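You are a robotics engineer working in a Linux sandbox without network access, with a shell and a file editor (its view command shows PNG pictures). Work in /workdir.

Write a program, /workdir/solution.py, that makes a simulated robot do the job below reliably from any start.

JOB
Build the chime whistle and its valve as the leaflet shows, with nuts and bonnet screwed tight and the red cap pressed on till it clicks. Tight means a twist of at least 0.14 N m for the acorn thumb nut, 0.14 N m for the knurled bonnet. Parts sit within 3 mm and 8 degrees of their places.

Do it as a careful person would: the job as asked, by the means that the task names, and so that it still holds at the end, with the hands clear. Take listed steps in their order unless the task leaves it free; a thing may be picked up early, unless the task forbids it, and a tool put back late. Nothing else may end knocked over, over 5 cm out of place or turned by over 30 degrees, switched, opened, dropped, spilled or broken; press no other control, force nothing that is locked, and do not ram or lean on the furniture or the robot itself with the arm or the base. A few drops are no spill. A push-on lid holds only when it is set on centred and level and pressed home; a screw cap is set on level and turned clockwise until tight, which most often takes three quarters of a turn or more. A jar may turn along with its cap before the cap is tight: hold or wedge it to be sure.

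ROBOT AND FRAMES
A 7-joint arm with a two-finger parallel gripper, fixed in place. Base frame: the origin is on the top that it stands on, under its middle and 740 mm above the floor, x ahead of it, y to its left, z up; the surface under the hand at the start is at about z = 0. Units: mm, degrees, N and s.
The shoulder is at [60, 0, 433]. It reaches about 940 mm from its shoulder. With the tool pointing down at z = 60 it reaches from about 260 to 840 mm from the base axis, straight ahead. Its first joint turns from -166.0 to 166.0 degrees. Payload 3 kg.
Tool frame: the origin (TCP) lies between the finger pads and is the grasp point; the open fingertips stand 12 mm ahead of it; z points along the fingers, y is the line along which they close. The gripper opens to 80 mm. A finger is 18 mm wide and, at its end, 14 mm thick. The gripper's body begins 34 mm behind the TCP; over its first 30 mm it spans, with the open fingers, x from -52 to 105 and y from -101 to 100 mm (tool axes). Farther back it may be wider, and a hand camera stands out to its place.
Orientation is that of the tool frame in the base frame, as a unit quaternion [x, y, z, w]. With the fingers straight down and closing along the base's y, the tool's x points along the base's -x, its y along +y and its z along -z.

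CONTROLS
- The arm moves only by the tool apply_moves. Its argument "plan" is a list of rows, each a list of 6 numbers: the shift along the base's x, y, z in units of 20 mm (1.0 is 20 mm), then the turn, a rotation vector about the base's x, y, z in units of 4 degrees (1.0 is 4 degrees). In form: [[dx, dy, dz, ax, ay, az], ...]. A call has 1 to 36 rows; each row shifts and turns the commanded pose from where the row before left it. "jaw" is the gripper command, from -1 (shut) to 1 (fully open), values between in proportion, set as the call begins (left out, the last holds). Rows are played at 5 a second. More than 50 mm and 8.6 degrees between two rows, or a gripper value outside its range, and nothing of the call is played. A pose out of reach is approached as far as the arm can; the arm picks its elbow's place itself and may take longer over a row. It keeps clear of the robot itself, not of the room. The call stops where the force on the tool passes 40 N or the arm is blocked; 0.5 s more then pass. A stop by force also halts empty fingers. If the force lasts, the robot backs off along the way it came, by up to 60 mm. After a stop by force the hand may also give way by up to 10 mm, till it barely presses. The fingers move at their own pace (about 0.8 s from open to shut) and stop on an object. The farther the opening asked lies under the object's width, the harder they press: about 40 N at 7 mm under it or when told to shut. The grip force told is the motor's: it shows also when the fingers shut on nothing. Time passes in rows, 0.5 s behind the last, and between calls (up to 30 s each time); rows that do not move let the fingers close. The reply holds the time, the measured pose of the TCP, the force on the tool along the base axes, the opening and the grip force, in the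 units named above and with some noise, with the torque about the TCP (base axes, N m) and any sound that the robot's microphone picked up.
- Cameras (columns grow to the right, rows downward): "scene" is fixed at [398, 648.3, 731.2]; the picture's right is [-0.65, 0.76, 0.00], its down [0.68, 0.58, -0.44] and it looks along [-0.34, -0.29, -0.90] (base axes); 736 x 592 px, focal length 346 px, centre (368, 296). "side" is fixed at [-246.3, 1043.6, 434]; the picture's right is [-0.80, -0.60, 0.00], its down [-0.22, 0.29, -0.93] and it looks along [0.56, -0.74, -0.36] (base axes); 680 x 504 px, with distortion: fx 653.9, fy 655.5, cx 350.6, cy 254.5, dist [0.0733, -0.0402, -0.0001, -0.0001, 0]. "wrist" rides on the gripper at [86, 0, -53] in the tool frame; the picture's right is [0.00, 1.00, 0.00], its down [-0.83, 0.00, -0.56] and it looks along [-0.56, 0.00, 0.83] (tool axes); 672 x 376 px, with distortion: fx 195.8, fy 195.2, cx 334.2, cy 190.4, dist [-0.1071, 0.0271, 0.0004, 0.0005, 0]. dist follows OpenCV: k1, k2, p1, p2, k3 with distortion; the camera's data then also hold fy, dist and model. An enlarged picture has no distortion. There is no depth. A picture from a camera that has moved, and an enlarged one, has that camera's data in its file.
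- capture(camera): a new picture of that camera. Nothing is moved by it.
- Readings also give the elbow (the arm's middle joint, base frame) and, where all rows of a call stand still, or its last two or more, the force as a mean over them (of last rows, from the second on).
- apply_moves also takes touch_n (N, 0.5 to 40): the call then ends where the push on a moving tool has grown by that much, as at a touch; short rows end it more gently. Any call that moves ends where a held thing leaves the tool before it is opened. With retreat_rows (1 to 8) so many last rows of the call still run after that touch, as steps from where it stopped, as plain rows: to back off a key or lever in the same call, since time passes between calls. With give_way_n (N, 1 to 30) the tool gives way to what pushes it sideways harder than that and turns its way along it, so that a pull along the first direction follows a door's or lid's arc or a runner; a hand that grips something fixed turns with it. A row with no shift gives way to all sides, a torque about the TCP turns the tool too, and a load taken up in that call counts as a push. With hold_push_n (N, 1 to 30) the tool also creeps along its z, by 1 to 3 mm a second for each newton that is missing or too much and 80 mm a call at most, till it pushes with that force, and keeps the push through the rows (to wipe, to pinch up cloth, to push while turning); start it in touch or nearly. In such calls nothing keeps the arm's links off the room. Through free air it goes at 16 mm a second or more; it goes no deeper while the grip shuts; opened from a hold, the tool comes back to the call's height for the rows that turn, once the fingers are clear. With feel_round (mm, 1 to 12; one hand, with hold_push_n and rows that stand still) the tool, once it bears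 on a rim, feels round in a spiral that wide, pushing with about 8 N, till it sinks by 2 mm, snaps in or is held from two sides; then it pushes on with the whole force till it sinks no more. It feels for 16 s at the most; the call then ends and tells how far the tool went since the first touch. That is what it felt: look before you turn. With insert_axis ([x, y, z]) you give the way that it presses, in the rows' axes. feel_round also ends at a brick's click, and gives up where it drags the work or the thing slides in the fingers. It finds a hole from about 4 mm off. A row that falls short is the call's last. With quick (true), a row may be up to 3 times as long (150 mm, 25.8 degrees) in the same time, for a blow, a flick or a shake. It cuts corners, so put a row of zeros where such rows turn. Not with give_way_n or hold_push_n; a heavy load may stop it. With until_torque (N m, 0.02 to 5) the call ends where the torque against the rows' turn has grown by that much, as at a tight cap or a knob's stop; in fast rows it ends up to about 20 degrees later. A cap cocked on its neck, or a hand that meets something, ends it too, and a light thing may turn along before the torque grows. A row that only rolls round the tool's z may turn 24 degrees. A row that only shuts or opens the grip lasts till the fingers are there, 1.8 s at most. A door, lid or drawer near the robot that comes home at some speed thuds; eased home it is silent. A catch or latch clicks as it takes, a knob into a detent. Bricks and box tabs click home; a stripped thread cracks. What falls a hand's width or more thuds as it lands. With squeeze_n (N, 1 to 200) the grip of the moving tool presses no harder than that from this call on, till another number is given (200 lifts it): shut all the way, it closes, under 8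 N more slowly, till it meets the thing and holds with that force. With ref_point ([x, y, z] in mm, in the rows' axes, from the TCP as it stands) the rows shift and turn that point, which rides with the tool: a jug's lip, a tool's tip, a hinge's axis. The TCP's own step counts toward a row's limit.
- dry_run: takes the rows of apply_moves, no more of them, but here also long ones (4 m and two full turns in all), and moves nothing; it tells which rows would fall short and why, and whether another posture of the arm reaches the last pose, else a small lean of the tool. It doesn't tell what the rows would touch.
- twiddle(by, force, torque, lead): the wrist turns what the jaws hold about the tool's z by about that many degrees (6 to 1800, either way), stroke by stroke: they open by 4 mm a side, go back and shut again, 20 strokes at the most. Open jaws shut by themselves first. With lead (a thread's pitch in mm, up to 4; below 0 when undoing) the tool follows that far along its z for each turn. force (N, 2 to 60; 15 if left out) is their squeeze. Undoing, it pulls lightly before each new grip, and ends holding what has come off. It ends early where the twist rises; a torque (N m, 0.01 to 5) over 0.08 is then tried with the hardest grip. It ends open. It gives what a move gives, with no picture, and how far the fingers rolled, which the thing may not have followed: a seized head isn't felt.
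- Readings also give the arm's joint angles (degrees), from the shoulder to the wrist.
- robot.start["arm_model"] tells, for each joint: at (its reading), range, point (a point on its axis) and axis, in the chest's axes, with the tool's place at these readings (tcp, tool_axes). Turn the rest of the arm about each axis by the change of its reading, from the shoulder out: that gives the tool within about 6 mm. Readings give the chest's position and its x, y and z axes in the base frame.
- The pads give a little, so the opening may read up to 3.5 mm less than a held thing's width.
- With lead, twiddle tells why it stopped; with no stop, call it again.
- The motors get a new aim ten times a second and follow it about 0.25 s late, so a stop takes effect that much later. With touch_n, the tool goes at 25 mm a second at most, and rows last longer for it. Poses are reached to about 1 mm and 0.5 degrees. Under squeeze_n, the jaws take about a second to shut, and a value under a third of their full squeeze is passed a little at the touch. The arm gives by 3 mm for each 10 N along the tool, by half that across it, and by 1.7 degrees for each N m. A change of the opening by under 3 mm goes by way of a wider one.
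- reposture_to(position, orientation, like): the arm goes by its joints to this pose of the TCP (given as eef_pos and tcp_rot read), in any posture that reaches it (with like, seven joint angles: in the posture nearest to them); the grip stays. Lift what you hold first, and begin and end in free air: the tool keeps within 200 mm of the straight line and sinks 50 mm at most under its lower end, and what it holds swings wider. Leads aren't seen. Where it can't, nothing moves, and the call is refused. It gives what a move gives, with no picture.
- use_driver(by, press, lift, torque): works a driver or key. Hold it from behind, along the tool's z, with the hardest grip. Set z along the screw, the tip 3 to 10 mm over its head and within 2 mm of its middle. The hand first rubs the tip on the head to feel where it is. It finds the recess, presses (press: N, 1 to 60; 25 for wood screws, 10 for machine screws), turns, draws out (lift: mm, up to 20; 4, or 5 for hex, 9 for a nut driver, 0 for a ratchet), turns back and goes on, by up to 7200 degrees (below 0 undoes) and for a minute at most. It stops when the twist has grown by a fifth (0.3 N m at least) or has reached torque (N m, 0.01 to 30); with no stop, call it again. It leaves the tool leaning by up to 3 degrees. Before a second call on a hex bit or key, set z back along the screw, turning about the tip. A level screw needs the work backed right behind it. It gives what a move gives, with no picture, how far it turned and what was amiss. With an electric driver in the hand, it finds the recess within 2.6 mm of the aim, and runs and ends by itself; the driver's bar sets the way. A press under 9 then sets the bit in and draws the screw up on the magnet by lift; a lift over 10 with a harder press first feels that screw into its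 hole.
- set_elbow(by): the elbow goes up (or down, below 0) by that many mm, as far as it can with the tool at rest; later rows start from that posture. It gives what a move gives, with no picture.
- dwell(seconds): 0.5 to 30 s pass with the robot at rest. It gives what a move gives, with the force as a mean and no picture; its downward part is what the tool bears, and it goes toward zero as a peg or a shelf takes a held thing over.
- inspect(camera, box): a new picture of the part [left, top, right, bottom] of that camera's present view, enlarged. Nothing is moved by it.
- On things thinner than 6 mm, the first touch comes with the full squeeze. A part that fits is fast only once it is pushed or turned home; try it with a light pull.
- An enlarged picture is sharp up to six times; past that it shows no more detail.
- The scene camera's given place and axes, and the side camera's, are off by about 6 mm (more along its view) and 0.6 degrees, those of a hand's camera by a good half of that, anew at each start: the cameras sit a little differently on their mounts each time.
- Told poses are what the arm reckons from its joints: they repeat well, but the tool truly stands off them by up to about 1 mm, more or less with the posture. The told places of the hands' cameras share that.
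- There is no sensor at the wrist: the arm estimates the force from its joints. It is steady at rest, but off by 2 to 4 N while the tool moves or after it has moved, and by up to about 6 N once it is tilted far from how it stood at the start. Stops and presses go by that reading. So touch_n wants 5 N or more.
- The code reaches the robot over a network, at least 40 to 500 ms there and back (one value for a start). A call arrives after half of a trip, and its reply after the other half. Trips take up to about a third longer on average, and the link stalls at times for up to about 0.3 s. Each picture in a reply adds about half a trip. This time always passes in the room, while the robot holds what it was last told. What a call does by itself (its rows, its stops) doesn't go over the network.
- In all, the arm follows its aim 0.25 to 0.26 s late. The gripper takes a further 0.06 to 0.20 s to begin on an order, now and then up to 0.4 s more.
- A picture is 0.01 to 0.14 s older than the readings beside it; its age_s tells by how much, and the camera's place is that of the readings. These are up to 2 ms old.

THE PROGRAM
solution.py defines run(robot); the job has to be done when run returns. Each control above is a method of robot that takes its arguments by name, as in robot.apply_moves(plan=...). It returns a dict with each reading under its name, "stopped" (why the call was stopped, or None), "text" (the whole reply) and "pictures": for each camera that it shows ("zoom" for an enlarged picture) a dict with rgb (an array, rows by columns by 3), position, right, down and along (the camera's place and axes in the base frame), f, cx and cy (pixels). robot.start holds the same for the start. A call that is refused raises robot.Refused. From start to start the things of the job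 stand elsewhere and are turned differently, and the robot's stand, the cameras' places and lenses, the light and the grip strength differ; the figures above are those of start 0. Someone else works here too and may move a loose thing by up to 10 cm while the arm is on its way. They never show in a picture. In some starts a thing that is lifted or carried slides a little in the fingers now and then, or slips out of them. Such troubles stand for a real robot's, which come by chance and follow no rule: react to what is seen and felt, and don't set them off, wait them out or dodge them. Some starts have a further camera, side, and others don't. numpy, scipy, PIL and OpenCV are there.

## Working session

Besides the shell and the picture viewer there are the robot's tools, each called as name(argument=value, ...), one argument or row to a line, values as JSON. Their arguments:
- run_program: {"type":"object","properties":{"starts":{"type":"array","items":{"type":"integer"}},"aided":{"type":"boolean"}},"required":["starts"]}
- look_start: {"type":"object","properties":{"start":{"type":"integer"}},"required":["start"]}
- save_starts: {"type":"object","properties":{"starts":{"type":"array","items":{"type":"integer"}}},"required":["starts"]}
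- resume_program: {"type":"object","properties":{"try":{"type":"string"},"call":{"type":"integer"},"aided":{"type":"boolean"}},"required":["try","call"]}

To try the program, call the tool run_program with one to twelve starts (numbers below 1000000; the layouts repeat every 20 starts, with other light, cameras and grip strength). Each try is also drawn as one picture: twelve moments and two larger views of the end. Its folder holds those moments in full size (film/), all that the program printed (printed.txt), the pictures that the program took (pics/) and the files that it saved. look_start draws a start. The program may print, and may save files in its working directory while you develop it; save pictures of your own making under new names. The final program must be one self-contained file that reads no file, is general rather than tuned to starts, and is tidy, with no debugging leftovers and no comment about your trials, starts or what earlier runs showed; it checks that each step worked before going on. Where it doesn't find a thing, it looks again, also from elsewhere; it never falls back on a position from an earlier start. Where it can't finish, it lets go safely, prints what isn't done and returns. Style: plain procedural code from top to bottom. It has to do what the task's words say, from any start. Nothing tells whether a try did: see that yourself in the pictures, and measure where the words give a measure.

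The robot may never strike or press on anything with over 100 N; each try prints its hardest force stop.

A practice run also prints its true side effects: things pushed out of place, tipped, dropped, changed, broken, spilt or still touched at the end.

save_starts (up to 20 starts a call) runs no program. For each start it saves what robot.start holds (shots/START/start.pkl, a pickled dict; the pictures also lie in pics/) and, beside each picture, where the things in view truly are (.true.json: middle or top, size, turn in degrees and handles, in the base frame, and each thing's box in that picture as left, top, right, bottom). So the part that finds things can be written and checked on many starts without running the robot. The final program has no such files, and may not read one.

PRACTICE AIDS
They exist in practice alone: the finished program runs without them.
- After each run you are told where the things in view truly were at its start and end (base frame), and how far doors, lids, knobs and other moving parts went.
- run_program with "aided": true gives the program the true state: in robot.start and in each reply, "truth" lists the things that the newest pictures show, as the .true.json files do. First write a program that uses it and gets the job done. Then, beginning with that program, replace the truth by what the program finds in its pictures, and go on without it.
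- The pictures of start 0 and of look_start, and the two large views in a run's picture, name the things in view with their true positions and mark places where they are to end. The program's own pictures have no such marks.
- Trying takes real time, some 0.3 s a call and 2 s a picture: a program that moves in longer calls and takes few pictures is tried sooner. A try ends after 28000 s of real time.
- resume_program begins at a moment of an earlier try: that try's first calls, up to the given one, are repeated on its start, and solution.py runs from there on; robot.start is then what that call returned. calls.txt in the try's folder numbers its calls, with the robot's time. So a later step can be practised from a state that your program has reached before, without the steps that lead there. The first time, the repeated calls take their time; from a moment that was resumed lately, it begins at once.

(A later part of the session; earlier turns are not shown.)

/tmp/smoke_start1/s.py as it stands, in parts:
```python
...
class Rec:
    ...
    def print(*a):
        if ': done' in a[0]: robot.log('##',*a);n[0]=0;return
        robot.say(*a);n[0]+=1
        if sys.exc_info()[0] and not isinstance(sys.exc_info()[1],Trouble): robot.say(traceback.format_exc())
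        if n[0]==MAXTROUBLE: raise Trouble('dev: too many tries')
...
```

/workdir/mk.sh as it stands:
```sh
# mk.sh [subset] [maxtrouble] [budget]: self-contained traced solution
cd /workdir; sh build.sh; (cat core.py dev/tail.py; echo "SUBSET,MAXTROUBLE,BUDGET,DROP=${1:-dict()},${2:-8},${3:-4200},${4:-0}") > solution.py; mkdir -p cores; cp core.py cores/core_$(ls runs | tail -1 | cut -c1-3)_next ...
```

```bash
cd /workdir; sed -n 1,700p core.py
```

```text
"""Builds the chime whistle and its valve in the order that the leaflet shows."""

from functools import lru_cache, reduce

import cv2
import numpy as np
from scipy.spatial.distance import cdist
from scipy.spatial.transform import Rotation

UP = np.array([0.0, 0.0, 1.0])
CIRCLE = np.column_stack([np.cos(np.arange(20) * np.pi / 10), np.sin(np.arange(20) * np.pi / 10)])


# ---------------------------------------------------------------- the kit

def turned(profile, pieces, colour, filled=0.9, crisp=1.0, rests=(90,), sway=0.7, ribbed=0.0, seam=-1, **more):
    """A lathe-turned part. The profile runs (radius, height) from the foot up the outside and back
    down the inside; pieces are the height ranges in which the outside is convex, and rests the
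    tilts of its axis when it lies on its side."""
    profile = np.array(profile, float)
    along = np.roll(profile, -1, 0) - profile
    normal = np.column_stack([along[:, 1], -along[:, 0]]) / np.linalg.norm(along, axis=1)[:, None]
    radius, height = profile.max(0)
    solid = np.zeros((int(height * 10) + 3, int(radius * 10) + 3), np.uint8)
    cv2.fillPoly(solid, [np.rint(profile * 10 + [0, 1]).astype(np.int32)], 1)
    solid = cv2.erode(solid, np.ones((3, 3), np.uint8))
    outside = profile[:np.flatnonzero(profile[:, 1] == height)[0] + 1]
    rings = []
    for low, high, widest in pieces:
        ring = outside[(outside[:, 1] >= low) & (outside[:, 1] <= high) & (outside[:, 0] <= widest)]
        rings.append(np.vstack([np.column_stack([r * CIRCLE, np.full(len(CIRCLE), h)]) for r, h in ring]))
    sharp = ((normal * np.roll(normal, 1, 0)).sum(1) < 0.8) | (profile[:, 1] == seam)
    skin = [a + (b - a) * share for a, b in zip(outside, outside[1:])
            for share in np.linspace(0, 1, int(np.linalg.norm(b - a) / 6) + 1, endpoint=False)] + [outside[-1]]
    skin = np.array([(r * x, r * y, h) for r, h in skin for x, y in CIRCLE[::1 if r > 7 else 2]])
    return dict(profile=profile, normal=normal, sharp=sharp & (profile[:, 0] > 0.5), solid=solid, rings=rings, skin=skin,
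                radius=radius, height=height, colour=colour, filled=filled, crisp=crisp, rests=rests, sway=sway, ribbed=ribbed, **more)


def chamber(r):
    profile = [(3.5, 0), (8, 0), (8, 2), (4 + 0.52 * r, 6.6), (r, 11.5), (r, 21), (r - 2, 21), (r - 2, 12), (3.5, 12)]
    return turned(profile, [(0, 21, r)], 'brass', kind='chamber', grips=[(h, 2 * r) for h in (16.5, 13, 9)],
                  rests=[93 - np.degrees(np.arctan2(r - 8, 11.5))], sway=6)


def spindle(r, h):
    profile = [(3.5, 0), (6.5, 0), (6.5, 6.5), (r, 6.5), (r, 9.5), (6.5, 9.5), (6.5, h), (3.5, h)]
    return turned(profile, [(0, h, 6.5), (6.5, 9.5, r)], 'brass', kind='spindle', grips=[(h - 12, 13), (h - 24, 13)],
                  rests=[90 + np.degrees(np.arctan2(r - 6.5, h - 9.5))], low_grips=[(22, 13)])


def bell(r, h):
    profile = [(r - 1.5, 0), (r, 0), (r, h - 7.5), (r + 0.4, h - 6.5), (r - 0.2, h - 5.5), (r - 0.3, h - 3), (r - 1.3, h - 1.2),
               (r - 3, h - 0.3), (r - 5, h), (3.5, h), (3.5, h - 3), (r - 1.5, h - 3)]
    return turned(profile, [(0, h, r + 1)], 'brass', kind='bell', grips=[(z, 2 * r) for z in (h - 15, h - 24, 14)])


SHAPES = {
    'small chamber': chamber(13), 'middle chamber': chamber(16), 'large chamber': chamber(19),
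    'small spindle': spindle(10.5, 57), 'middle spindle': spindle(13.5, 70), 'large spindle': spindle(16.5, 84),
    'small bell': bell(13, 45), 'middle bell': bell(16, 58), 'large bell': bell(19, 72),
    'nut': turned([(3.3, 0), (10.1, 0), (10.1, 10), (9, 11), (5.5, 11), (3.6, 13), (5.2, 14.8), (6, 17), (5.6, 19.5),
                   (3.8, 22.3), (0.6, 25), (0, 25), (0, 10), (3.3, 10)],
                  [(0, 11, 11), (13, 25, 7)], 'brass', kind='nut', grips=[(6, 20.2), (8, 20.2), (10.3, 20.2)], rests=[117, 90], sway=3,
                  top_grip=(18, 12)),
    'spring': turned([(4.6, 0), (5.65, 0), (5.65, 29.5), (4.6, 29.5)], [(0, 30, 6)], 'steel', 0.7, kind='spring', grips=[(24, 11.5)],
                     ribbed=0.25, low_grips=[(15, 11.5), (6, 11.5)]),
    'plunger': turned([(0, 0), (2, 0), (3.7, 1.7), (3.7, 8.8), (6.4, 8.8), (6.4, 16.3), (5.2, 17.5), (3, 17.5), (3, 43), (2, 44), (0, 44)],
                      [(0, 8.8, 4), (8.8, 17.5, 7), (17.5, 44, 3)], 'steel', 0.35, 0.8, kind='plunger', grips=[(33, 6), (13, 12.6)], rests=[97], ribbed=-0.3),
    'bonnet': turned([(9.2, 0), (13, 0), (13, 30), (10.5, 33), (3.5, 33), (3.5, 24), (9.2, 24)],
                     [(0, 33, 13)], 'brass', kind='bonnet', grips=[(25, 26), (29, 26), (12, 26)]),
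    'cap': turned([(4.7, 0), (11, 0), (11, 9), (10.8, 11.3), (9.8, 13), (7.7, 14.2), (5, 14.8), (0.1, 15), (0, 15), (0, 9), (3, 9), (3, 1.7)],
                  [(0, 15, 11)], 'red', seam=9, kind='cap', grips=[(7, 22), (10, 22), (4, 22)], sway=6),
}

SIZES = ('small', 'middle', 'large')
STUDS = {'small': (-92.0, 0, 113.0), 'middle': (-36.0, 0, 126.4), 'large': (26.0, 0, 140.0)}
VALVE = np.array([92.0, 0, 64.0])
PLATE = np.array([(-124.5, -44.6, 0), (124.5, 44.6, 11.7)])
BAR = np.array([(-111.8, -13.2, 11.7), (109.3, 13.2, 31.8)])
FITTINGS = [(turned([(0, 0), (3, 0), (3, z - 34), (1.6, z - 32), (0, z - 32)], [(0, z, 3)], 'steel'), np.array([x, 0, 32.0]))
            for x, _, z in STUDS.values()]
FITTINGS.append((turned([(0, 0), (12, 0), (12, 24.5), (9, 24.5), (9, 31), (8, 32), (6.7, 32), (6.7, 12), (0, 12)],
                        [(0, 24.5, 12), (24.5, 32, 9)], 'copper'), VALVE - 32 * UP))
STAND = np.array([(-220, -135, 55), (155, 225, 102)], float)
BOARD = np.array([(-150, -110, 0), (150, 110, 10)], float)
PEGS = np.array([(x, y) for x in (-100, 100) for y in (-72, 0, 72)] + [(0, -55), (0, 55)], float)
LEAFLET = np.array([(0, -212.5, 2), (0, 212.5, 307)], float)
LEAFLET_LEAN = 30.0
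EASEL = np.array([[(0, -214, -20), (195, 214, 5)], [(110, -155, 0), (225, 155, 200)]], float)  # its foot and its strut
WALL = 226.0
MAP_STEP = 5.0
MAP = np.dstack(np.meshgrid(np.arange(-500, 1000, MAP_STEP), np.arange(-950, 950, MAP_STEP)))


def step(title, name, onto, bare, entry, inside, home, drop=0.0, push=12, **more):
    """A step of the leaflet. The part goes onto something of which the top bare mm can be seen. Entry,
    inside and home are heights of its foot: as it meets that, as it is surely on, and as it sits.
    It is pushed on with up to push N and may be let go up to drop mm short of home."""
    over = onto[1] + onto[0]['height'] * UP
    return dict(title=title, name=name, onto=onto, over=over, bare=bare, entry=entry, inside=inside, home=home, drop=drop, push=push, **more)


def leaflet_steps():
    studs = [(size, stud, STUDS[size][2]) for size, stud in zip(SIZES, FITTINGS)]
    steps = [step(f'{size} chamber', f'{size} chamber', stud, 20, tip, tip - 8, 31.8, 66) for size, stud, tip in studs]
    steps += [step(f'{size} spindle', f'{size} spindle', stud, 20, tip, tip - 8, 44.2, 20) for size, stud, tip in studs]
    for size, stud, tip in studs:
        entry = tip + 3 - SHAPES[f'{size} bell']['height']
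        steps.append(step(f'{size} bell', f'{size} bell', stud, 10, entry, entry - 5, 61.0, 2))
    for size, stud, tip in studs:
        tight = 61.0 + SHAPES[f'{size} bell']['height']
        steps.append(step(f'nut on the {size} bell', 'nut', stud, 6, tip, tip + 2, tip - 1.5, tight=tight, grip=(15,)))
    spring, plunger = SHAPES['spring'], SHAPES['plunger']
    return steps + [
        step('spring', 'spring', FITTINGS[3], 8, 64, 56, 44, 10),
        step('plunger', 'plunger', (spring, VALVE - 20.6 * UP), 6, 74, 70, 65.5),
        step('bonnet', 'bonnet', (plunger, VALVE + 2 * UP), 18, 86, 62.7, 60.3, tight=56.5, grip=(27, 30, 33, 35, 37)),
        step('red cap', 'cap', (plunger, VALVE + 2 * UP), 14, 110, 105, 101.5, push=18)]


STEPS = leaflet_steps()

EDGE_CONTRAST = 0.012
HOVER = 65.0
FINE_SPANS = (1.5, 1, 0.7, 0.5, 0.3, 0.25)
FEELERS = np.array([(0, 0, 0), (1.6, 0, 0), (-1.6, 0, 0), (0, 1.3, 0), (0, -1.3, 0), (3.2, 0, 0), (-3.2, 0, 0),
                    (2, 1.5, 0), (-2, -1.5, 0), (2, -1.5, 0), (-2, 1.5, 0)])  # where to feel for a hole: along and across the view
WIDE_SPANS = (5, 3.5, 2.5, 1.7, 1.2, 0.8, 0.5, 0.4)
SQUEEZE = {'nut': 34, 'bonnet': 28}
PITCH, TIGHT = 1.0, 0.14
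COLOURS = {'brass': (7, 61), 'red': (7, 33), 'steel': (3, 23)}  # the least and the greatest width of a part's patch
TILE = (174, 35, 494, 215)
CLEAR, SURE, DOUBTFUL = 0.61, 0.55, 0.25  # merits of a fit


def hand_boxes(opening):
    """The hand as boxes in the tool frame: fingers first, then body, camera and wrist."""
    gap = opening / 2
    boxes = []
    for x, inner, outer, back, front in ((9, 0, 14, -10, 12), (10, 7, 21, -22, -10), (10.5, 12, 26.5, -34, -22)):
        boxes += [((-x, gap + inner, back), (x, gap + outer, front)), ((-x, -gap - outer, back), (x, -gap - inner, front))]
    boxes += [((-21, -102, -70), (21, 102, -34)), ((-32, -104, -128), (32, 104, -62)), ((-53, -18, -88), (-20, 18, -41)),
              ((72, -15, -90), (113, 15, -46)), ((30, -7, -102), (80, 7, -66)), ((-46, -46, -260), (46, 46, -104)),
              ((-32, -90, -148), (32, 0, -104))]
    return np.array(boxes, float)


# ---------------------------------------------------------------- geometry

def unit(v):
    v = np.asarray(v, float)
    return v / np.maximum(np.linalg.norm(v, axis=-1, keepdims=True), 1e-9)


def turn(axis, degrees):
    """Rotation matrices about the x, y or z axis (0, 1 or 2)."""
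    a = np.radians(np.asarray(degrees, float))
    i, j = (axis + 1) % 3, (axis + 2) % 3
    m = np.zeros(a.shape + (3, 3))
    m[..., axis, axis] = 1
    m[..., i, i] = m[..., j, j] = np.cos(a)
    m[..., j, i] = np.sin(a)
    m[..., i, j] = -np.sin(a)
    return m


def spin(vector):
    """The rotation matrix of a rotation vector given in degrees."""
    return cv2.Rodrigues(np.radians(np.array(vector, float)))[0]


def spin_of(matrix):
    return np.degrees(cv2.Rodrigues(matrix)[0].ravel())


def angle_between(a, b):
    return np.degrees(np.arccos(np.clip(np.dot(unit(a), unit(b)), -1, 1)))


def heading(v):
    return np.degrees(np.arctan2(v[1], v[0]))


def pointing(azimuth, tilt):
    """The unit vector that leans from upright by tilt, towards azimuth."""
    return turn(2, azimuth) @ turn(1, tilt) @ UP


def frame_about(axis, towards=(1.0, 0.013, 0.007)):
    first = unit(towards - np.dot(towards, axis) * axis)
    return np.column_stack([first, np.cross(axis, first), axis])


def tool_frame(azimuth, tilt=0.0):
    """The tool pointing down with its camera towards azimuth; a positive tilt raises the camera."""
    return turn(2, azimuth) @ turn(1, -np.asarray(tilt, float)) @ np.diag([1.0, -1.0, -1.0])


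def placed(pose, points):
    """Points given in the frame of a level thing at pose (x, y, yaw), in the base frame."""
    return np.asarray(points, float) @ turn(2, pose[2]).T + [pose[0], pose[1], 0]


def relative(pose, points):
    return (np.asarray(points, float) - [pose[0], pose[1], 0]) @ turn(2, pose[2])


def corners(low, high):
    return np.array([[x, y, z] for x in (low[0], high[0]) for y in (low[1], high[1]) for z in (low[2], high[2])], float)


def box_distance(points, low, high):
    """Signed distance of points from an axis-parallel box."""
    beyond = [np.abs(points[..., k] - (low[..., k] + high[..., k]) / 2) - (high[..., k] - low[..., k]) / 2 for k in range(points.shape[-1])]
    return np.sqrt(sum(np.maximum(d, 0) ** 2 for d in beyond)) + np.minimum(reduce(np.maximum, beyond), 0)


def crosses_box(points, eye, low, high):
    """Whether the line of sight from each point to the eye passes through an axis-parallel box."""
    way = eye - points
    way = np.where(np.abs(way) < 1e-9, 1e-9, way)
    a, b = (low - points) / way, (high - points) / way
    return np.maximum(np.minimum(a, b).max(-1), 0) < np.minimum(np.maximum(a, b).min(-1), 1)


def box_edges(low, high, step, eye=None):
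    """Points along a box's edges and their directions; with an eye, only those that it can see."""
    points, tangents = [np.zeros((0, 3))], [np.zeros((0, 3))]
    for k in range(3):
        i, j = (k + 1) % 3, (k + 2) % 3
        count = max(1, int((high[k] - low[k]) / step))
        for a, b in ((low, low), (low, high), (high, low), (high, high)):
            if eye is None or any(eye[n] < low[n] if side is low else eye[n] > high[n] for n, side in ((i, a), (j, b))):
                line = np.zeros((count, 3))
                line[:, k], line[:, i], line[:, j] = low[k] + (np.arange(count) + 0.5) / count * (high[k] - low[k]), a[i], b[j]
                points.append(line)
                tangents.append(np.tile(np.eye(3)[k], (count, 1)))
    return np.vstack(points), np.vstack(tangents)


def behind_part(shape, foot, axis, points, eye):
    """Whether a turned part, taken as a stack of cylinders, hides points from the eye."""
    frame = frame_about(axis)
    start, way = (points - foot) @ frame, (eye - points) @ frame
    way[:, 2] += 1e-6
    nearest = -(start[:, :2] * way[:, :2]).sum(1) / np.maximum((way[:, :2] ** 2).sum(1), 1e-9)
    hidden = np.zeros(len(points), bool)
    for ring in shape['rings']:
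        ends = np.sort((np.array([[ring[:, 2].min()], [ring[:, 2].max()]]) - start[:, 2]) / way[:, 2], 0).clip(0, 1)
        closest = start[:, :2] + np.clip(nearest, *ends)[:, None] * way[:, :2]
        hidden |= (ends[1] > ends[0]) & (np.linalg.norm(closest, axis=1) < ring[:, 0].max() + 0.3)
    return hidden


# ---------------------------------------------------------------- pictures

def as_view(picture):
    """A picture with its camera: told_p and told_R as reported, p and R as corrected."""
    axes = np.array([picture['right'], picture['down'], picture['along']], float)
    u, _, vt = np.linalg.svd(axes)
    place = np.array(picture['position'], float)
    return dict(rgb=np.asarray(picture['rgb']), p=place, R=u @ vt, told_p=place, told_R=u @ vt,
                f=np.array([picture['f'], picture.get('fy', picture['f'])], float),
                c=np.array([picture['cx'], picture['cy']], float) - 0.5, dist=picture.get('dist'))


def correct(view, error):
    """Applies a mounting error (shift in mm, turn in degrees, both in the camera's axes)."""
    view['p'] = view['told_p'] + error[:3] @ view['told_R']
    view['R'] = spin(error[3:]) @ view['told_R']
    return view


def project(view, points):
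    """Pixel places of points; those behind the camera come to lie far outside the picture."""
    q = (np.asarray(points, float) - view['p']) @ view['R'].T
    xy = q[..., :2] / np.maximum(q[..., 2:], 1e-3)
    if view['dist'] is not None:
        r2 = np.minimum((xy ** 2).sum(-1, keepdims=True), 4.0)
        xy = xy * (1 + view['dist'][0] * r2 + view['dist'][1] * r2 ** 2)
    return xy * view['f'] / np.maximum(np.abs(xy * view['f']).max(-1, keepdims=True) / 2e4, 1) + view['c']


def sight(view, pixels):
    """Unit rays through pixels."""
    seen = (np.asarray(pixels, float) - view['c']) / view['f']
    xy = seen
    if view['dist'] is not None:
        for _ in range(12):
< truncated lines 291-414 >
...rt(np.diag(np.linalg.inv(normal)))


def behind_hand(view, points):
    """Whether the fingers or the gripper's body hide points in a picture from the wrist."""
    hidden = np.zeros(points.shape[:-1], bool)
    if 'tool' in view:
        p, R, opening = view['tool']
        local, eye = (points - p) @ R, (view['p'] - p) @ R
        for low, high in hand_boxes(opening)[:7]:
            hidden |= crosses_box(local, eye, low - 0.7, high + 0.7)
    return hidden


def paint(view, image, points, value):
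    """Fills the outline of a convex body, or of as much of it as lies before the camera."""
    depth = (points - view['p']) @ view['R'][2] - 8
    a, b = np.nonzero((depth[:, None] > 0) & (depth < 0))
    points = np.vstack([points[depth > 0], points[a] + (points[b] - points[a]) * (depth[a] / (depth[a] - depth[b]))[:, None]])
    if len(points):
        cv2.fillConvexPoly(image, cv2.convexHull(np.rint(project(view, points)).astype(np.int32)), value)


def uncovered(view):
    """A mask of the pixels that do not show the hand."""
    if 'uncovered' not in view:
        view['uncovered'] = np.ones(view['rgb'].shape[:2], np.float32)
        p, R, opening = view['tool']
        for low, high in hand_boxes(opening)[:7]:
            paint(view, view['uncovered'], p + box_edges(low - 1.5, high + 1.5, 10)[0] @ R.T, 0)
    return view['uncovered']


def part_model(shape, pose_of, step=1.0):
    """The edge model of a turned part whose foot and axis are pose_of(values)."""
    def model(view, values):
        foot, axis = pose_of(values)
        points, tangents = outline(shape, foot, axis, view['p'], step)

        def reproject(other):
            new_foot, new_axis = pose_of(other)
            return project(view, new_foot + (points - foot) + np.cross(np.cross(axis, new_axis), points - foot))
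        return points, tangents, reproject
    return model


def best_shift(view, points, tangents, span):
    """The shift across the line of sight, of up to span mm, that lays edges best on the picture."""
    use = in_picture(view, project(view, points), 4) & ~behind_hand(view, points)
    if use.sum() < 8:
        return np.zeros(3)
    points = points[use]
    pixels = project(view, points)
    across = unit(project(view, points + 0.2 * tangents[use]) - pixels)[:, ::-1] * [1, -1]
    scale = view['f'][0] / np.median((points - view['p']) @ view['R'][2])
    steps = np.arange(-span * scale, span * scale + 1, max(1.5, span * scale / 24))
    shifts = np.stack(np.meshgrid(steps, steps), -1).reshape(-1, 2)
    every = max(1, len(pixels) // 200)
    gx, gy = (sample(g, pixels[::every] + shifts[:, None]) for g in gradients(view))
    strength = ((gx * across[::every, :1] + gy * across[::every, 1:]) ** 2).sum(2)
    other = ((gx * across[::every, 1:] - gy * across[::every, :1]) ** 2).sum(2)
    score = (strength / (strength + 3 * other + EDGE_CONTRAST ** 2)).mean(1)
    return shifts[score.argmax()] / scale @ view['R'][:2]


# ---------------------------------------------------------------- colours

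def ramp(values, zero, one):
    return np.clip((values - zero) / (one - zero), 0, 1)


def chroma(rgb):
    """Red and blue against green, and green itself, as logarithms."""
    log = np.log(cv2.GaussianBlur(rgb.astype(np.float32), (0, 0), 0.9) + 6)
    return np.dstack([log[..., 0] - log[..., 1], log[..., 2] - log[..., 1], log[..., 1]])


def table_colour(views):
    """The colour of the green table top, against which all other colours are told."""
    tones = np.vstack([chroma(view['rgb'])[::3, ::3].reshape(-1, 3) for view in views])
    return np.median(tones[(tones[:, 0] + tones[:, 1] < -0.2) & (tones[:, 0] < -0.07)], 0).astype(np.float32)


def colours(cell, view):
    """How much each pixel looks like each material, from 0 to 1."""
    if 'colours' not in view:
        red, blue, light = np.moveaxis(chroma(view['rgb']) - cell['green'], 2, 0)
        yellow = ramp(blue, -0.11, -0.22) * ramp(red, 0.0, 0.08)
        plain = ramp(blue, 0.16, 0.07) * (1 - yellow)
        grey = ramp(blue, 0.07, 0.16) * ramp(red, 0.48, 0.34)
        rust = ramp(red, 0.47, 0.55) * ramp(blue, 0.04, -0.04)
        view['colours'] = dict(table=plain * ramp(red, 0.22, 0.1), wood=plain * ramp(red, 0.22, 0.32) * (1 - rust), grey=grey,
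                               paper=grey * ramp(light, -0.15, 0.1), steel=grey * ramp(light, -1.1, -0.6),
                               brass=np.maximum(yellow, rust), red=ramp(red, 0.55, 0.9) * ramp(blue, -0.2, -0.05))
    return view['colours']


def manifold_edges(cell, eye):
    """The edges of the manifold and of what is built on it that can be seen from the eye, in its own frame."""
    things = FITTINGS + [(SHAPES[part['name']], part['foot']) for part in cell['built']]
    edges = [box_edges(low, high, 4, eye) for low, high in (PLATE, BAR)]
    edges = [(points[points[:, 2] > box[0, 2]], ways[points[:, 2] > box[0, 2]]) for (points, ways), box in zip(edges, (PLATE, BAR))]
    edges += [outline(shape, foot, UP, eye, 1.2) for shape, foot in things]
    points, tangents = (np.vstack(column) for column in zip(*edges))
    owner = np.repeat(np.arange(len(edges)), [len(edge[0]) for edge in edges]) - 2
    hidden = crosses_box(points, eye, BAR[0] + 0.5, BAR[1] - 0.5)
    for k, (shape, foot) in enumerate(things):
        hidden |= (owner != k) & behind_part(shape, foot, UP, points, eye)
    return points[~hidden], tangents[~hidden]


def fit_manifold(cell, views, pose, prior, spans, keep=None):
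    """Fits the manifold's x, y, yaw and z and the six figures of the camera's mounting error."""
    def model(view, values):
        correct(view, values[4:])
        points, tangents = manifold_edges(cell, relative(values, view['p']) - values[3] * UP)

        def reproject(other):
            return project(correct(dict(view), other[4:]), placed(other, points) + other[3] * UP)
        return placed(values, points) + values[3] * UP, tangents @ turn(2, values[2]).T, reproject
    return fit_edges(views, model, np.concatenate([pose[:3], [0], cell['error']]), prior, spans, keep)


def fit_part(views, part, prior, spans, frame=None, keep=None):
    """Fits a part's middle (three figures, along frame) and the turn of its axis about frame's axes."""
    shape, centre = SHAPES[part['name']], middle(part)
    frame = np.eye(3) if frame is None else frame

    def pose_of(values):
        axis = spin(frame @ values[3:]) @ part['axis']
        return centre + frame @ values[:3] - axis * shape['height'] / 2, axis
    values, support, _ = fit_edges(views, part_model(shape, pose_of), np.zeros(6), prior, spans, keep)
    foot, axis = pose_of(values)
    return dict(part, foot=foot, axis=axis), support


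# ---------------------------------------------------------------- the arm and the room around it

SHOULDER = np.array([60.0, 0.0, 433.0])
LIMITS = np.array([[-161, 161], [-97, 97], [-161, 161], [8, 171.5], [-161, 161], [-30, 177], [-205, 115]], float)
SENSES = np.array([1, 1, 1, -1, 1, -1, 1])
LINKS = np.array([(0, 0, 0), (0, 0, -90), (0, 316, 90), (82.5, 0, 90), (-82.5, 384, -90), (0, 0, 90), (88, 0, 90)])
FLANGE = 207.0
TUCKED = np.array([0, -25, 0, 145, 0, 60, 0.0])
SWIVELS = 90 * np.linspace(-1, 1, 91) * np.abs(np.linspace(-1, 1, 91)) ** 1.2
ARM_BALLS = np.array([(2, 0, 0, -70, 65), (2, 82, 40, 0, 65), (3, 0, 0, 40, 65), (4, 0, 0, -240, 62), (4, 0, 35, -165, 55),
                      (4, 0, 80, -85, 42), (4, 0, 70, 0, 62), (5, 0, 0, 0, 58), (5, 88, 35, 0, 56), (5, 88, -25, 0, 52)])


def forward(joints):
    """Origins and axes of the seven links and of the tool, for rows of joint readings."""
    turns = turn(0, LINKS[:, 2]) @ turn(2, np.asarray(joints, float) * SENSES + [0, 0, 0, 0, 0, 180, 180])
    p, R, points, frames = SHOULDER, np.eye(3), [], []
    for k, (a, d, _) in enumerate(LINKS):
        p, R = p + a * R[..., 0], R @ turns[..., k, :, :]
        p = p + d * R[..., 2]
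        points.append(p)
        frames.append(R)
    return np.stack(points + [p + FLANGE * R[..., 2]], -2), np.stack(frames + [R], -3)


def track(posture, p, R):
    """The postures that the arm passes on a straight move to a tool pose; None if a joint would meet its stop."""
    origins, frames = forward(posture)
    start, start_R = origins[-1], frames[-1]
    low, high = np.minimum(LIMITS[:, 0], posture) - 0.8, np.maximum(LIMITS[:, 1], posture) + 0.8
    twist, postures = spin_of(R @ start_R.T), []
    count = int(max(np.linalg.norm(p - start) / 11, np.linalg.norm(twist) / 4)) + 1
    for share in np.minimum(np.arange(1, count + 2) / count, 1):
        axes = frames[:7, :, 2] * SENSES[:, None]
        jacobian = np.vstack([np.cross(axes, origins[-1] - origins[:7]).T, 300 * axes.T])
        error = np.append(start + share * (p - start) - origins[-1], 300 * np.radians(spin_of(spin(share * twist) @ start_R @ frames[-1].T)))
        change = np.degrees(jacobian.T @ np.linalg.solve(jacobian @ jacobian.T + np.eye(6), error))
        posture = posture + change
        if np.abs(change).max() > 13 or np.any((posture < low) | (posture > high)):
            return None
        origins, frames = forward(posture)
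        postures.append(posture)
    return np.array(postures)


def within_reach(p, R):
    """Whether the arm is long enough for a tool pose."""
    x, y, z = (p - SHOULDER) @ R
    return np.hypot(np.hypot(x, y) - 88, z - FLANGE) < np.hypot(316, 82.5) + np.hypot(384, 82.5) - 0.5


def inverse(p, R):
    """The postures that reach a tool pose, for a range of angles of the last joint."""
    last = (np.append(SWIVELS, SWIVELS + 180) - heading(R.T @ (p - SHOULDER)) + 225) % 360 - 225
    R6 = R @ turn(2, -(last + 180)) @ turn(0, -90)
    wrist = p - FLANGE * R[:, 2] - 88 * R6[..., 0]
    back = np.einsum('nji,nj->ni', R6, SHOULDER - wrist)
    upper, lower = np.hypot(316, 82.5), np.hypot(384, 82.5)
    with np.errstate(invalid='ignore'):
        inner = np.arccos((upper ** 2 + lower ** 2 - (back ** 2).sum(1)) / (2 * upper * lower))
        q4 = inner - np.arctan2(82.5, 316) - np.arctan2(82.5, 384) - np.pi
        across = 82.5 - 82.5 * np.cos(q4) - 316 * np.sin(q4)
        along = -384 + 82.5 * np.sin(q4) - 316 * np.cos(q4)
        spread = np.arccos(along / np.hypot(back[:, 0], back[:, 1]))
    found = []
    for side in (1, -1):
        q6 = np.arctan2(back[:, 0], back[:, 1]) + side * spread
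        R5 = R6 @ turn(2, -np.degrees(q6)) @ turn(0, -90)
        local = np.einsum('nji,nj->ni', R5, SHOULDER - wrist)
        q5 = np.arctan2(-local[:, 1] * np.sign(across), local[:, 0] * np.sign(across))
        R3 = R5 @ turn(2, -np.degrees(q5)) @ turn(0, 90) @ turn(2, -np.degrees(q4)) @ turn(0, -90)
        for flip in (1, -1):
            q1 = np.arctan2(flip * R3[:, 1, 2], flip * R3[:, 0, 2])
            q2 = flip * np.arccos(np.clip(R3[:, 2, 2], -1, 1))
            q3 = np.arctan2(flip * R3[:, 2, 1], -flip * R3[:, 2, 0])
            q = np.degrees(np.stack([q1, q2, q3, -q4, q5, np.pi - q6], 1))
            found.append(np.column_stack([(q + 180) % 360 - 180, last]))
    found = np.vstack(found)
    return found[np.all((found > LIMITS[:, 0]) & (found < LIMITS[:, 1]), 1)]


def surface(part):
    """Points on the outside of a part, in the frame that its foot and axis are given in."""
    return part['foot'] + SHAPES[part['name']]['skin'] @ frame_about(part['axis']).T


def middle(part):
    return part['foot'] + part['axis'] * SHAPES[part['name']]['height'] / 2


def room_of(cell, without=None, pegs=True):
    """What the robot must keep off: big things as blocks, small things as points."""
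    blocks = [(np.zeros(3), np.eye(3), np.array([(-3000, -3000, -500), (3000, 3000, 0.3)])), (np.zeros(3), np.eye(3), STAND)]
    points = [np.zeros((0, 3))] + [surface(part) for part in cell['loose'] if part is not without]
    if cell['wall'] is not None:
        blocks.append((placed(cell['wall'], np.zeros(3)), turn(2, cell['wall'][2]), np.array([(-12, -3000, 0), (3000, 3000, 3000)])))
    if cell['leaflet'] is not None:
        origin, R = placed(cell['leaflet'], np.zeros(3)), turn(2, cell['leaflet'][2])
        blocks.append((origin, R @ turn(1, LEAFLET_LEAN), LEAFLET + [(-6, -5, 0), (18, 5, 8)]))
        blocks += [(origin, R, box) for box in EASEL]
    for board in cell['boards']:
        blocks.append((placed(board, np.zeros(3)), turn(2, board[2]), BOARD))
        points += [placed(board, [(x + dx, y + dy, z) for x, y in PEGS for dx, dy in 4 * CIRCLE[::5] for z in (16, 23, 30)])] * pegs
    if cell['manifold'] is not None:
        pose = cell['manifold']
        blocks += [(placed(pose, np.zeros(3)), turn(2, pose[2]), box) for box in (PLATE, BAR + [(0, 0, 0), (17, 0, 0)])]
        points += [placed(pose, foot + shape['skin']) for shape, foot in FITTINGS]
        points += [placed(pose, surface(part)) for part in cell['built']]
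    return [np.array(column, float) for column in zip(*blocks)], np.vstack(points)


def block_distance(room, points):
    origins, frames, boxes = room[0]
    return box_distance((points - origins[:, None]) @ frames, boxes[:, :1], boxes[:, 1:]).min(0)

@lru_cache(maxsize=None)


def hand_model(opening):
    """The hand's boxes, with a margin on all but the fingers, and points along their edges."""
    boxes = hand_boxes(opening)
    boxes[6:] += [[-1.5], [1.5]]
    points = [box_edges(low, high, step=6 if k < 6 else 22)[0] for k, (low, high) in enumerate(boxes)]
    return boxes, np.vstack(points + [corners(low, high) for low, high in boxes])


def hand_clearance(room, p, R, opening):
    """How far the hand stays from the room and from the robot's own column, up to 25 mm."""
    boxes, skin = hand_model(int(np.ceil(opening)))
    skin = p + skin @ R.T
    origins, frames, blocks = room[0]
    close = box_distance(((p - 120 * R[:, 2] - origins)[:, None] @ frames)[:, 0], blocks[:, 0], blocks[:, 1]) < 185
    gaps = [block_distance([(origins[close], frames[close], blocks[close])], skin).min()] if close.any() else []
    gaps.append(np.maximum(np.hypot(skin[:, 0] - SHOULDER[0], skin[:, 1]) - 85, skin[:, 2] - 520).min())
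    near = room[1] @ R - p @ R
    near = near[(near[:, 2] < 35) & (near[:, 0] > -80) & (near[:, 0] < 135) & (np.abs(near[:, 1]) < 125)]
    return min(*gaps, box_distance(near, boxes[:, :1], boxes[:, 1:]).min(initial=25))


def arm_clearance(room, postures):
    """How far the arm above the hand stays from the room, for rows of joint readings."""
    origins, frames = forward(postures)
    link = ARM_BALLS[:, 0]
    balls = origins[:, link] + np.einsum('nbij,bj->nbi', frames[:, link], ARM_BALLS[:, 1:4])
    gap = block_distance(room, balls.reshape(-1, 3)).reshape(balls.shape[:2])
    gap[:, 6:] = np.minimum(gap, np.maximum(np.linalg.norm((balls - SHOULDER)[..., :2], axis=2) - 85, balls[..., 2] - 520))[:, 6:]
    low = balls[..., 2] < 260
    if low.any() and len(room[1]):
        gap[low] = np.minimum(gap[low], np.linalg.norm(balls[low][:, None] - room[1][::7], axis=2).min(1))
    return (gap - ARM_BALLS[:, 4]).min(1) - 8
```

```bash
cd /workdir; python3 -m pyflakes core.py 2>&1 | head; python3 - <<'E'
import ast,re
s=open('core.py').read()
t=ast.parse(s)
names=[n.name for n in t.body if isinstance(n,ast.FunctionDef)]
for n in names:
    if len(re.findall(r'\b'+n+r'\b',s))<2: print('unused fn',n)
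for n in t.body:
    if isinstance(n,ast.Assign):
        for tg in n.targets:
            for x in ast.walk(tg):
                if isinstance(x,ast.Name) and len(re.findall(r'\b'+x.id+r'\b',s))<2: print('unused const',x.id)
print(max(len(l) for l in s.split('\n')))
E
grep -n -i -E "start [0-9]|trial|earlier run|layout|debug|TODO" core.py | head; grep -n "print(" core.py
```

```text
python3.13: No module named pyflakes
unused fn run
163
2243:    for trial in range(4):
2244:        squeeze = SQUEEZE[step['name']] if held == trial else 200
1489:            print(f'While searching: {trouble}')
2368:            print(f"{step['title']}: {trouble}")
2384:            print(f'While standing clear: {trouble}')
2403:            print(f'While surveying: {trouble}')
2414:            print(f"{steps.pop(0)['title']}: done")
2416:        print(f"Stopping: {trouble}. Not done: {', '.join(step['title'] for step in steps)}.")
```

```bash
cd /workdir; cat > build.sh <<'E'
cd /workdir; for f in src/*.py; do cat $f; echo; echo; done | cat -s | python3 -c "
import sys,re
t=sys.stdin.read().rstrip()+'\n'
t=re.sub(r'\n+(def |@lru|# -{20})',r'\n\n\n\1',t)
t=re.sub(r'(@lru[^\n]*)\n+',r'\1\n',t)
t=re.sub(r'(# -{20}[^\n]*)\n+',r'\1\n\n',t)
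t=re.sub(r'(\n    [^\n]*)\n\n([A-Z_]+ = )',r'\1\n\n\n\2',t)
print(t,end='')" > core.py
E
sh build.sh; grep -n -A2 -B3 "^@lru" core.py; sed -n 2150,2420p core.py
```

```text
663-    return box_distance((points - origins[:, None]) @ frames, boxes[:, :1], boxes[:, 1:]).min(0)
664-
665-
666:@lru_cache(maxsize=None)
667-def hand_model(opening):
668-    """The hand's boxes, with a margin on all but the fingers, and points along their edges."""
    first, last = plan['tip'] - R @ hold['foot'], placed(cell['manifold'], step['over']) * [1, 1, 0] - R @ hold['foot']
    last = last if step['name'] in ('plunger', 'bonnet', 'cap') else first
    goal = step['home'] + plan['drop'] - (3 if step['drop'] == 0 and step['name'] != 'plunger' else 0)
    go(cell, first + max(step['over'][2] + 12, (cell['p'] - first)[2]) * UP, R, rest=0)
    for offset in FEELERS @ turn(2, plan['azimuth']).T:
        go(cell, first + offset + (step['entry'] + 4) * UP, R, speed=90, rest=2)
        if offset.any() and check_hold(cell) > 2:
            break
        reply = slide(cell, first + offset + max(goal, step['entry'] - 7) * UP, speed=25, rest=0, touch_n=step['push']) if last is not first else None
        if not (reply and reply['stopped']):
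            slide(cell, last + offset + goal * UP, speed=25, touch_n=step['push'])
        if (cell['p'] - first)[2] < step['inside']:
            return
    raise Trouble(f"the {step['name']} does not go on")


def shows_colour(cell, view, part):
    """Whether a picture has an upright part's colour where its upper end should be."""
    shape = SHAPES[part['name']]
    points = part['foot'] + shape['skin'][shape['skin'][:, 2] > 0.7 * shape['height']] * [0.7, 0.7, 1]
    shares = sample(colours(cell, view)[shape['colour']], project(view, points[~behind_hand(view, points)]))
    return shares.sum() > 0.15 * len(shares)


def seated(cell, step, height):
    """Looks whether a step's part sits on its seat, with its foot at about that height."""
    part = dict(name=step['name'], axis=UP, foot=placed(cell['manifold'], step['over'] * [1, 1, 0] + height * UP))
    others = [(SHAPES[other['name']], placed(cell['manifold'], other['foot'])) for other in cell['built'] if other['step'] != step['title']]
    others = [(shape, foot) for shape, foot in others + [(FITTINGS[3][0], placed(cell['manifold'], FITTINGS[3][1]))]
              if np.linalg.norm((foot - part['foot'])[:2]) > 5 or foot[2] + shape['height'] < height + SHAPES[part['name']]['height'] - 3]

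    def keep(view, points):
        return ~np.any([behind_part(shape, foot, UP, points, view['p']) for shape, foot in others], 0)
    for attempt in range(3):
        if attempt == 0 or stand_over(cell, middle(part), 190):
            view = look_at(cell, surface(part), 12)
            fits = [fit_part([view], dict(part, foot=part['foot'] + up * UP), [0.8, 0.8, 1.5, 1, 1, 0.01], FINE_SPANS, keep=keep) for up in (0, 2.5, -2.5)]
            found, support = max(fits, key=lambda fit: fit[1])
            if support > 0.5 * SHAPES[part['name']]['crisp'] and abs(found['foot'][2] - height) < 4 and shows_colour(cell, view, part):
                return True
    return False


def enter_built(cell, step, height):
    cell['built'] = [part for part in cell['built'] if part['step'] != step['title']]
    cell['built'].append(dict(step=step['title'], name=step['name'], axis=UP, foot=step['over'] * [1, 1, 0] + height * UP))


def put_on(cell, step):
    """Puts the held part on its seat, lets go and sees that it has stayed there."""
    plan, cell['clicked'] = bring(cell, step), False
    lower_onto(cell, step, plan)
    if 'tight' in step:
        start_thread(cell, step)
    spot = cell['p']
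    let_go(cell)
    rise(cell, max(step['over'][2], step['home'] + SHAPES[step['name']]['height']) + 20)
    if not seated(cell, step, step['home']):
        cell['lost'] = step['name'], spot
        raise Trouble(f"the {step['name']} is not on its seat")
    enter_built(cell, step, step['home'])


# ---------------------------------------------------------------- screwing and pressing

def sweep(cell, centre, angle, sink=0.0, rate=24, **options):
    """Turns the hand clockwise about the vertical line through a centre. Tells whether it was stopped."""
    p, R = cell['aim']
    rolling = R[2, 2] < -0.9995 and np.linalg.norm((p - centre)[:2]) < 0.01
    count = int(abs(angle) / min(rate, 24 if rolling else 8) - 0.001) + 1
    places = [swung(p, R, centre, angle * share)[0] - sink * share * UP for share in np.linspace(0, 1, count + 1)]
    rows = [np.append(shift / 20, (R[:, 2] if rolling else -UP) * angle / count / 4).tolist() for shift in np.diff(places, axis=0)]
    if send(cell, 'apply_moves', plan=[[0.0] * 6] * ('jaw' in options) + rows, **options)['stopped']:
        return True
    cell['aim'] = places[-1], swung(p, R, centre, angle)[1]
    return False


def start_thread(cell, step):
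    """Gives the held part its first turn on the thread, pressing lightly."""
    p, R = cell['p'] - 1.2 * UP, upright_frame(cell['held'], heading(np.cross(UP, cell['R'][:, 1])))
    centre = p + R @ cell['held']['foot']
    slide(cell, p, R, rest=0)
    angle = turning_room(room_of(cell), p, R, centre, cell['held']['width'] + 8, cell['joints'], 1)[0]
    if angle > 0:
        sweep(cell, centre, min(angle, 200 if R[2, 2] < -0.95 else 90), rate=8 if R[2, 2] < -0.95 else 4)


def resists(cell, step, plan):
    """Tries a nut or bonnet with short turns, gripping harder after a miss. Tells whether it stands up
    twice to the twist that counts as tight."""
    held = 0
    for trial in range(4):
        squeeze = SQUEEZE[step['name']] if held == trial else 200
        held += sweep(cell, plan['centre'], min(48, plan['span']), rate=8, jaw=-1, squeeze_n=squeeze, until_torque=TIGHT)
        set_jaws(cell, plan['opening'], squeeze_n=200)
        go(cell, *plan['pose'], rest=0)
        if held == 2:
            return True
    return False


def stroke(cell, step, plan, angle):
    """Grips a nut or bonnet, turns it by an angle, lets go and turns back. Once it is tight, the fingers slip on it."""
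    (p, R), centre, sink = plan['pose'], plan['centre'], PITCH * angle / 360
    stopped = sweep(cell, centre, angle, sink, jaw=-1, squeeze_n=SQUEEZE[step['name']])
    if not -3.5 < cell['opening'] - SHAPES[step['name']]['grips'][0][1] < 2.5:
        cell['lost'] = cell['built'].pop()['name'], centre
        raise Trouble(f"the {step['name']} is not between the fingers")
    if stopped:
        set_jaws(cell, plan['opening'], squeeze_n=200)
        angle, sink = angle / 2 - spin_of(cell['R'] @ swung(p, R, centre, angle / 2)[1].T)[2], 0
        go(cell, *swung(p, R, centre, angle), rest=0)
    if sweep(cell, centre, -angle, -sink, jaw=plan['opening'] / 40 - 1, squeeze_n=200):
        raise Trouble(f"the hand was stopped as it turned round the {step['name']}")
    part = cell['built'][-1]
    part['foot'] = part['foot'] - UP * min(PITCH * angle / 360, part['foot'][2] - step['tight'])


def tighten(cell, step):
    """Screws a started nut or bonnet down, stroke by stroke, until it is tight."""
    plan = plan_strokes(dict(cell, built=cell['built'][:-1]), step)
    if plan is None or plan['span'] < 20:
        raise Trouble(f"there is no room to turn the {step['name']}")
    p, R = plan['pose']
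    cell['tried'].append((p, R))
    travel(cell, p + 50 * UP, R, plan['posture'], opening=plan['opening'] + 6)
    if track_manifold(cell) > 3:
        raise Trouble('the manifold has moved')
    shift = (placed(cell['manifold'], step['over']) - plan['centre']) * [1, 1, 0]
    plan.update(pose=(p + shift, R), centre=plan['centre'] + shift)
    go(cell, p + shift + 28 * UP, R, rest=0, jaw=plan['opening'] / 40 - 1)
    go(cell, p + shift, speed=25, touch_n=10)
    for turns in [(cell['built'][-1]['foot'][2] - step['tight']) / PITCH + 1.7] + [1] * 3:
        count = int(np.ceil(360 * turns / min(plan['span'], 275)))
        for _ in range(count):
            stroke(cell, step, plan, 360 * turns / count)
        if resists(cell, step, plan):
            break
    else:
        raise Trouble(f"the {step['name']} does not get tight")
    rise(cell, 180)
    track_manifold(cell)
    if not seated(cell, step, step['tight']):
        cell['lost'] = cell['built'].pop()['name'], plan['centre']
        raise Trouble(f"the {step['name']} is not down on its seat")


def press_home(cell, step):
    """Presses the cap down with the shut fingertips until it clicks."""
    room, ways = room_of(cell), []
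    top = placed(cell['manifold'], step['over']) * [1, 1, 0] + (step['home'] + SHAPES['cap']['height'] + 12) * UP
    for R in tool_frame(np.arange(0, 360, 20)):
        found = posture_for(room, top, R, cell['joints'], 0.01, [top + 30 * UP])
        if found and hand_clearance(room_of(dict(cell, built=cell['built'][:-1])), top - 8 * UP, R, 6) > 0:
            ways.append((found[1] + tried_before(cell, top, R), R, found[0]))
    if not ways:
        raise Trouble('there is no room to press the cap')
    _, R, posture = min(ways, key=lambda way: way[0])
    cell['tried'].append((top, R))
    travel(cell, top + 30 * UP, R, posture, opening=0)
    if track_manifold(cell) > 2:
        raise Trouble('the manifold has moved')
    for force in (25, 31):
        if not cell['clicked']:
            go(cell, top + 10 * UP, rest=2)
            slide(cell, top - 16 * UP, speed=10, touch_n=force)
    rise(cell, 170)
    if not seated(cell, step, step['home']):
        cell['lost'] = cell['built'].pop()['name'], top
        raise Trouble('the cap is not on its stem')
    if not cell['clicked']:
        raise Trouble('the cap has not clicked')


# ---------------------------------------------------------------- the job

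def recover(cell, step):
    """Gets the hand clear after a setback, and finds a part that has gone astray."""
    if cell['held'] is None and 1.5 < cell['opening'] < 45 and cell['gripping']:
        set_jaws(cell, cell['opening'] + 7, squeeze_n=200)
    if lowest(cell, cell['p'], cell['R']) < 160:
        rise(cell, 170)
    hold = cell['held']
    if hold is not None and (hold.get('unsure') or hold['name'] != step['name']):
        hold['unsure'] = True
        set_down(cell, 0 if abs(lean_of(hold)) < 35 else SHAPES[hold['name']]['rests'][0])
    if cell['lost'] is not None:
        (name, spot), cell['lost'] = cell['lost'], None
        set_jaws(cell, 80)
        at_seat = name == step['name'] and np.linalg.norm((spot - placed(cell['manifold'], step['over']))[:2]) < 25
        if at_seat and stand_over(cell, placed(cell['manifold'], step['over']), 260):
            track_manifold(cell)
            if any(seated(cell, step, step[height]) for height in ('home', 'tight') if height in step):
                return enter_built(cell, step, step['home'])
        look_for(cell, name, spot)


def carry_out(cell, step):
    """Does one step of the leaflet, trying again after a setback."""
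    cell['tried'], cell['clicked'] = [], False
    for attempt in range(20):
        try:
            if attempt:
                recover(cell, step)
            if not any(part['step'] == step['title'] for part in cell['built']):
                if cell['held'] is None:
                    fetch(cell, step)
                if cell['held'] is None:
                    continue
                put_on(cell, step)
            if 'tight' in step:
                tighten(cell, step)
            if step['name'] == 'cap' and not cell['clicked']:
                press_home(cell, step)
            return
        except SETBACKS as trouble:
            print(f"{step['title']}: {trouble}")
    raise Trouble(f"the {step['title']} could not be fitted")


def stand_clear(cell):
    """Puts down whatever is still held and leaves the hand open, well above the work."""
    for _ in range(3):
        try:
            if cell['held'] is None and cell['gripping']:
                set_jaws(cell, cell['opening'] + 7, squeeze_n=200)
            rise(cell, 200)
            if cell['held'] is not None:
                cell['held']['unsure'] = True
                set_down(cell, 0 if abs(lean_of(cell['held'])) < 35 else SHAPES[cell['held']['name']]['rests'][0])
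            return set_jaws(cell, 80)
        except SETBACKS as trouble:
            print(f'While standing clear: {trouble}')


def new_cell(robot):
    """All that the program knows about the robot and its surroundings."""
    cell = dict(robot=robot, error=np.zeros(6), manifold=None, wall=None, leaflet=None, boards=[],
                loose=[], built=[], held=None, lost=None, looks=[], tried=[], clicked=False)
    note(cell, robot.start)
    view = cell['lens'] = as_view(robot.start['pictures']['wrist'])
    cell['mount'] = (view['told_p'] - cell['p']) @ cell['R'], view['told_R'] @ cell['R']
    return cell


def survey(cell):
    """Finds the big things and the parts, trying again after a setback."""
    for _ in range(3):
        try:
            return search(cell, list(SHAPES), specks(cell, survey_furniture(cell)), 10)
        except SETBACKS as trouble:
            print(f'While surveying: {trouble}')
            rise(cell, 300)
    raise Trouble('the table could not be surveyed')


def run(robot):
    cell, steps = new_cell(robot), list(STEPS)
    try:
        survey(cell)
        while steps:
            carry_out(cell, steps[0])
            print(f"{steps.pop(0)['title']}: done")
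    except SETBACKS as trouble:
        print(f"Stopping: {trouble}. Not done: {', '.join(step['title'] for step in steps)}.")
    stand_clear(cell)
```

```bash
cd /workdir; sh mk.sh; tail -3 solution.py; python3 -c "import ast;ast.parse(open('solution.py').read())"; cp -r src /tmp/src_033
```

```text
    _run(robot)
    robot.say('end, real',round(time.time()-t0),'cpu',round(time.process_time()))
SUBSET,MAXTROUBLE,BUDGET,DROP=dict(),8,4200,0
```

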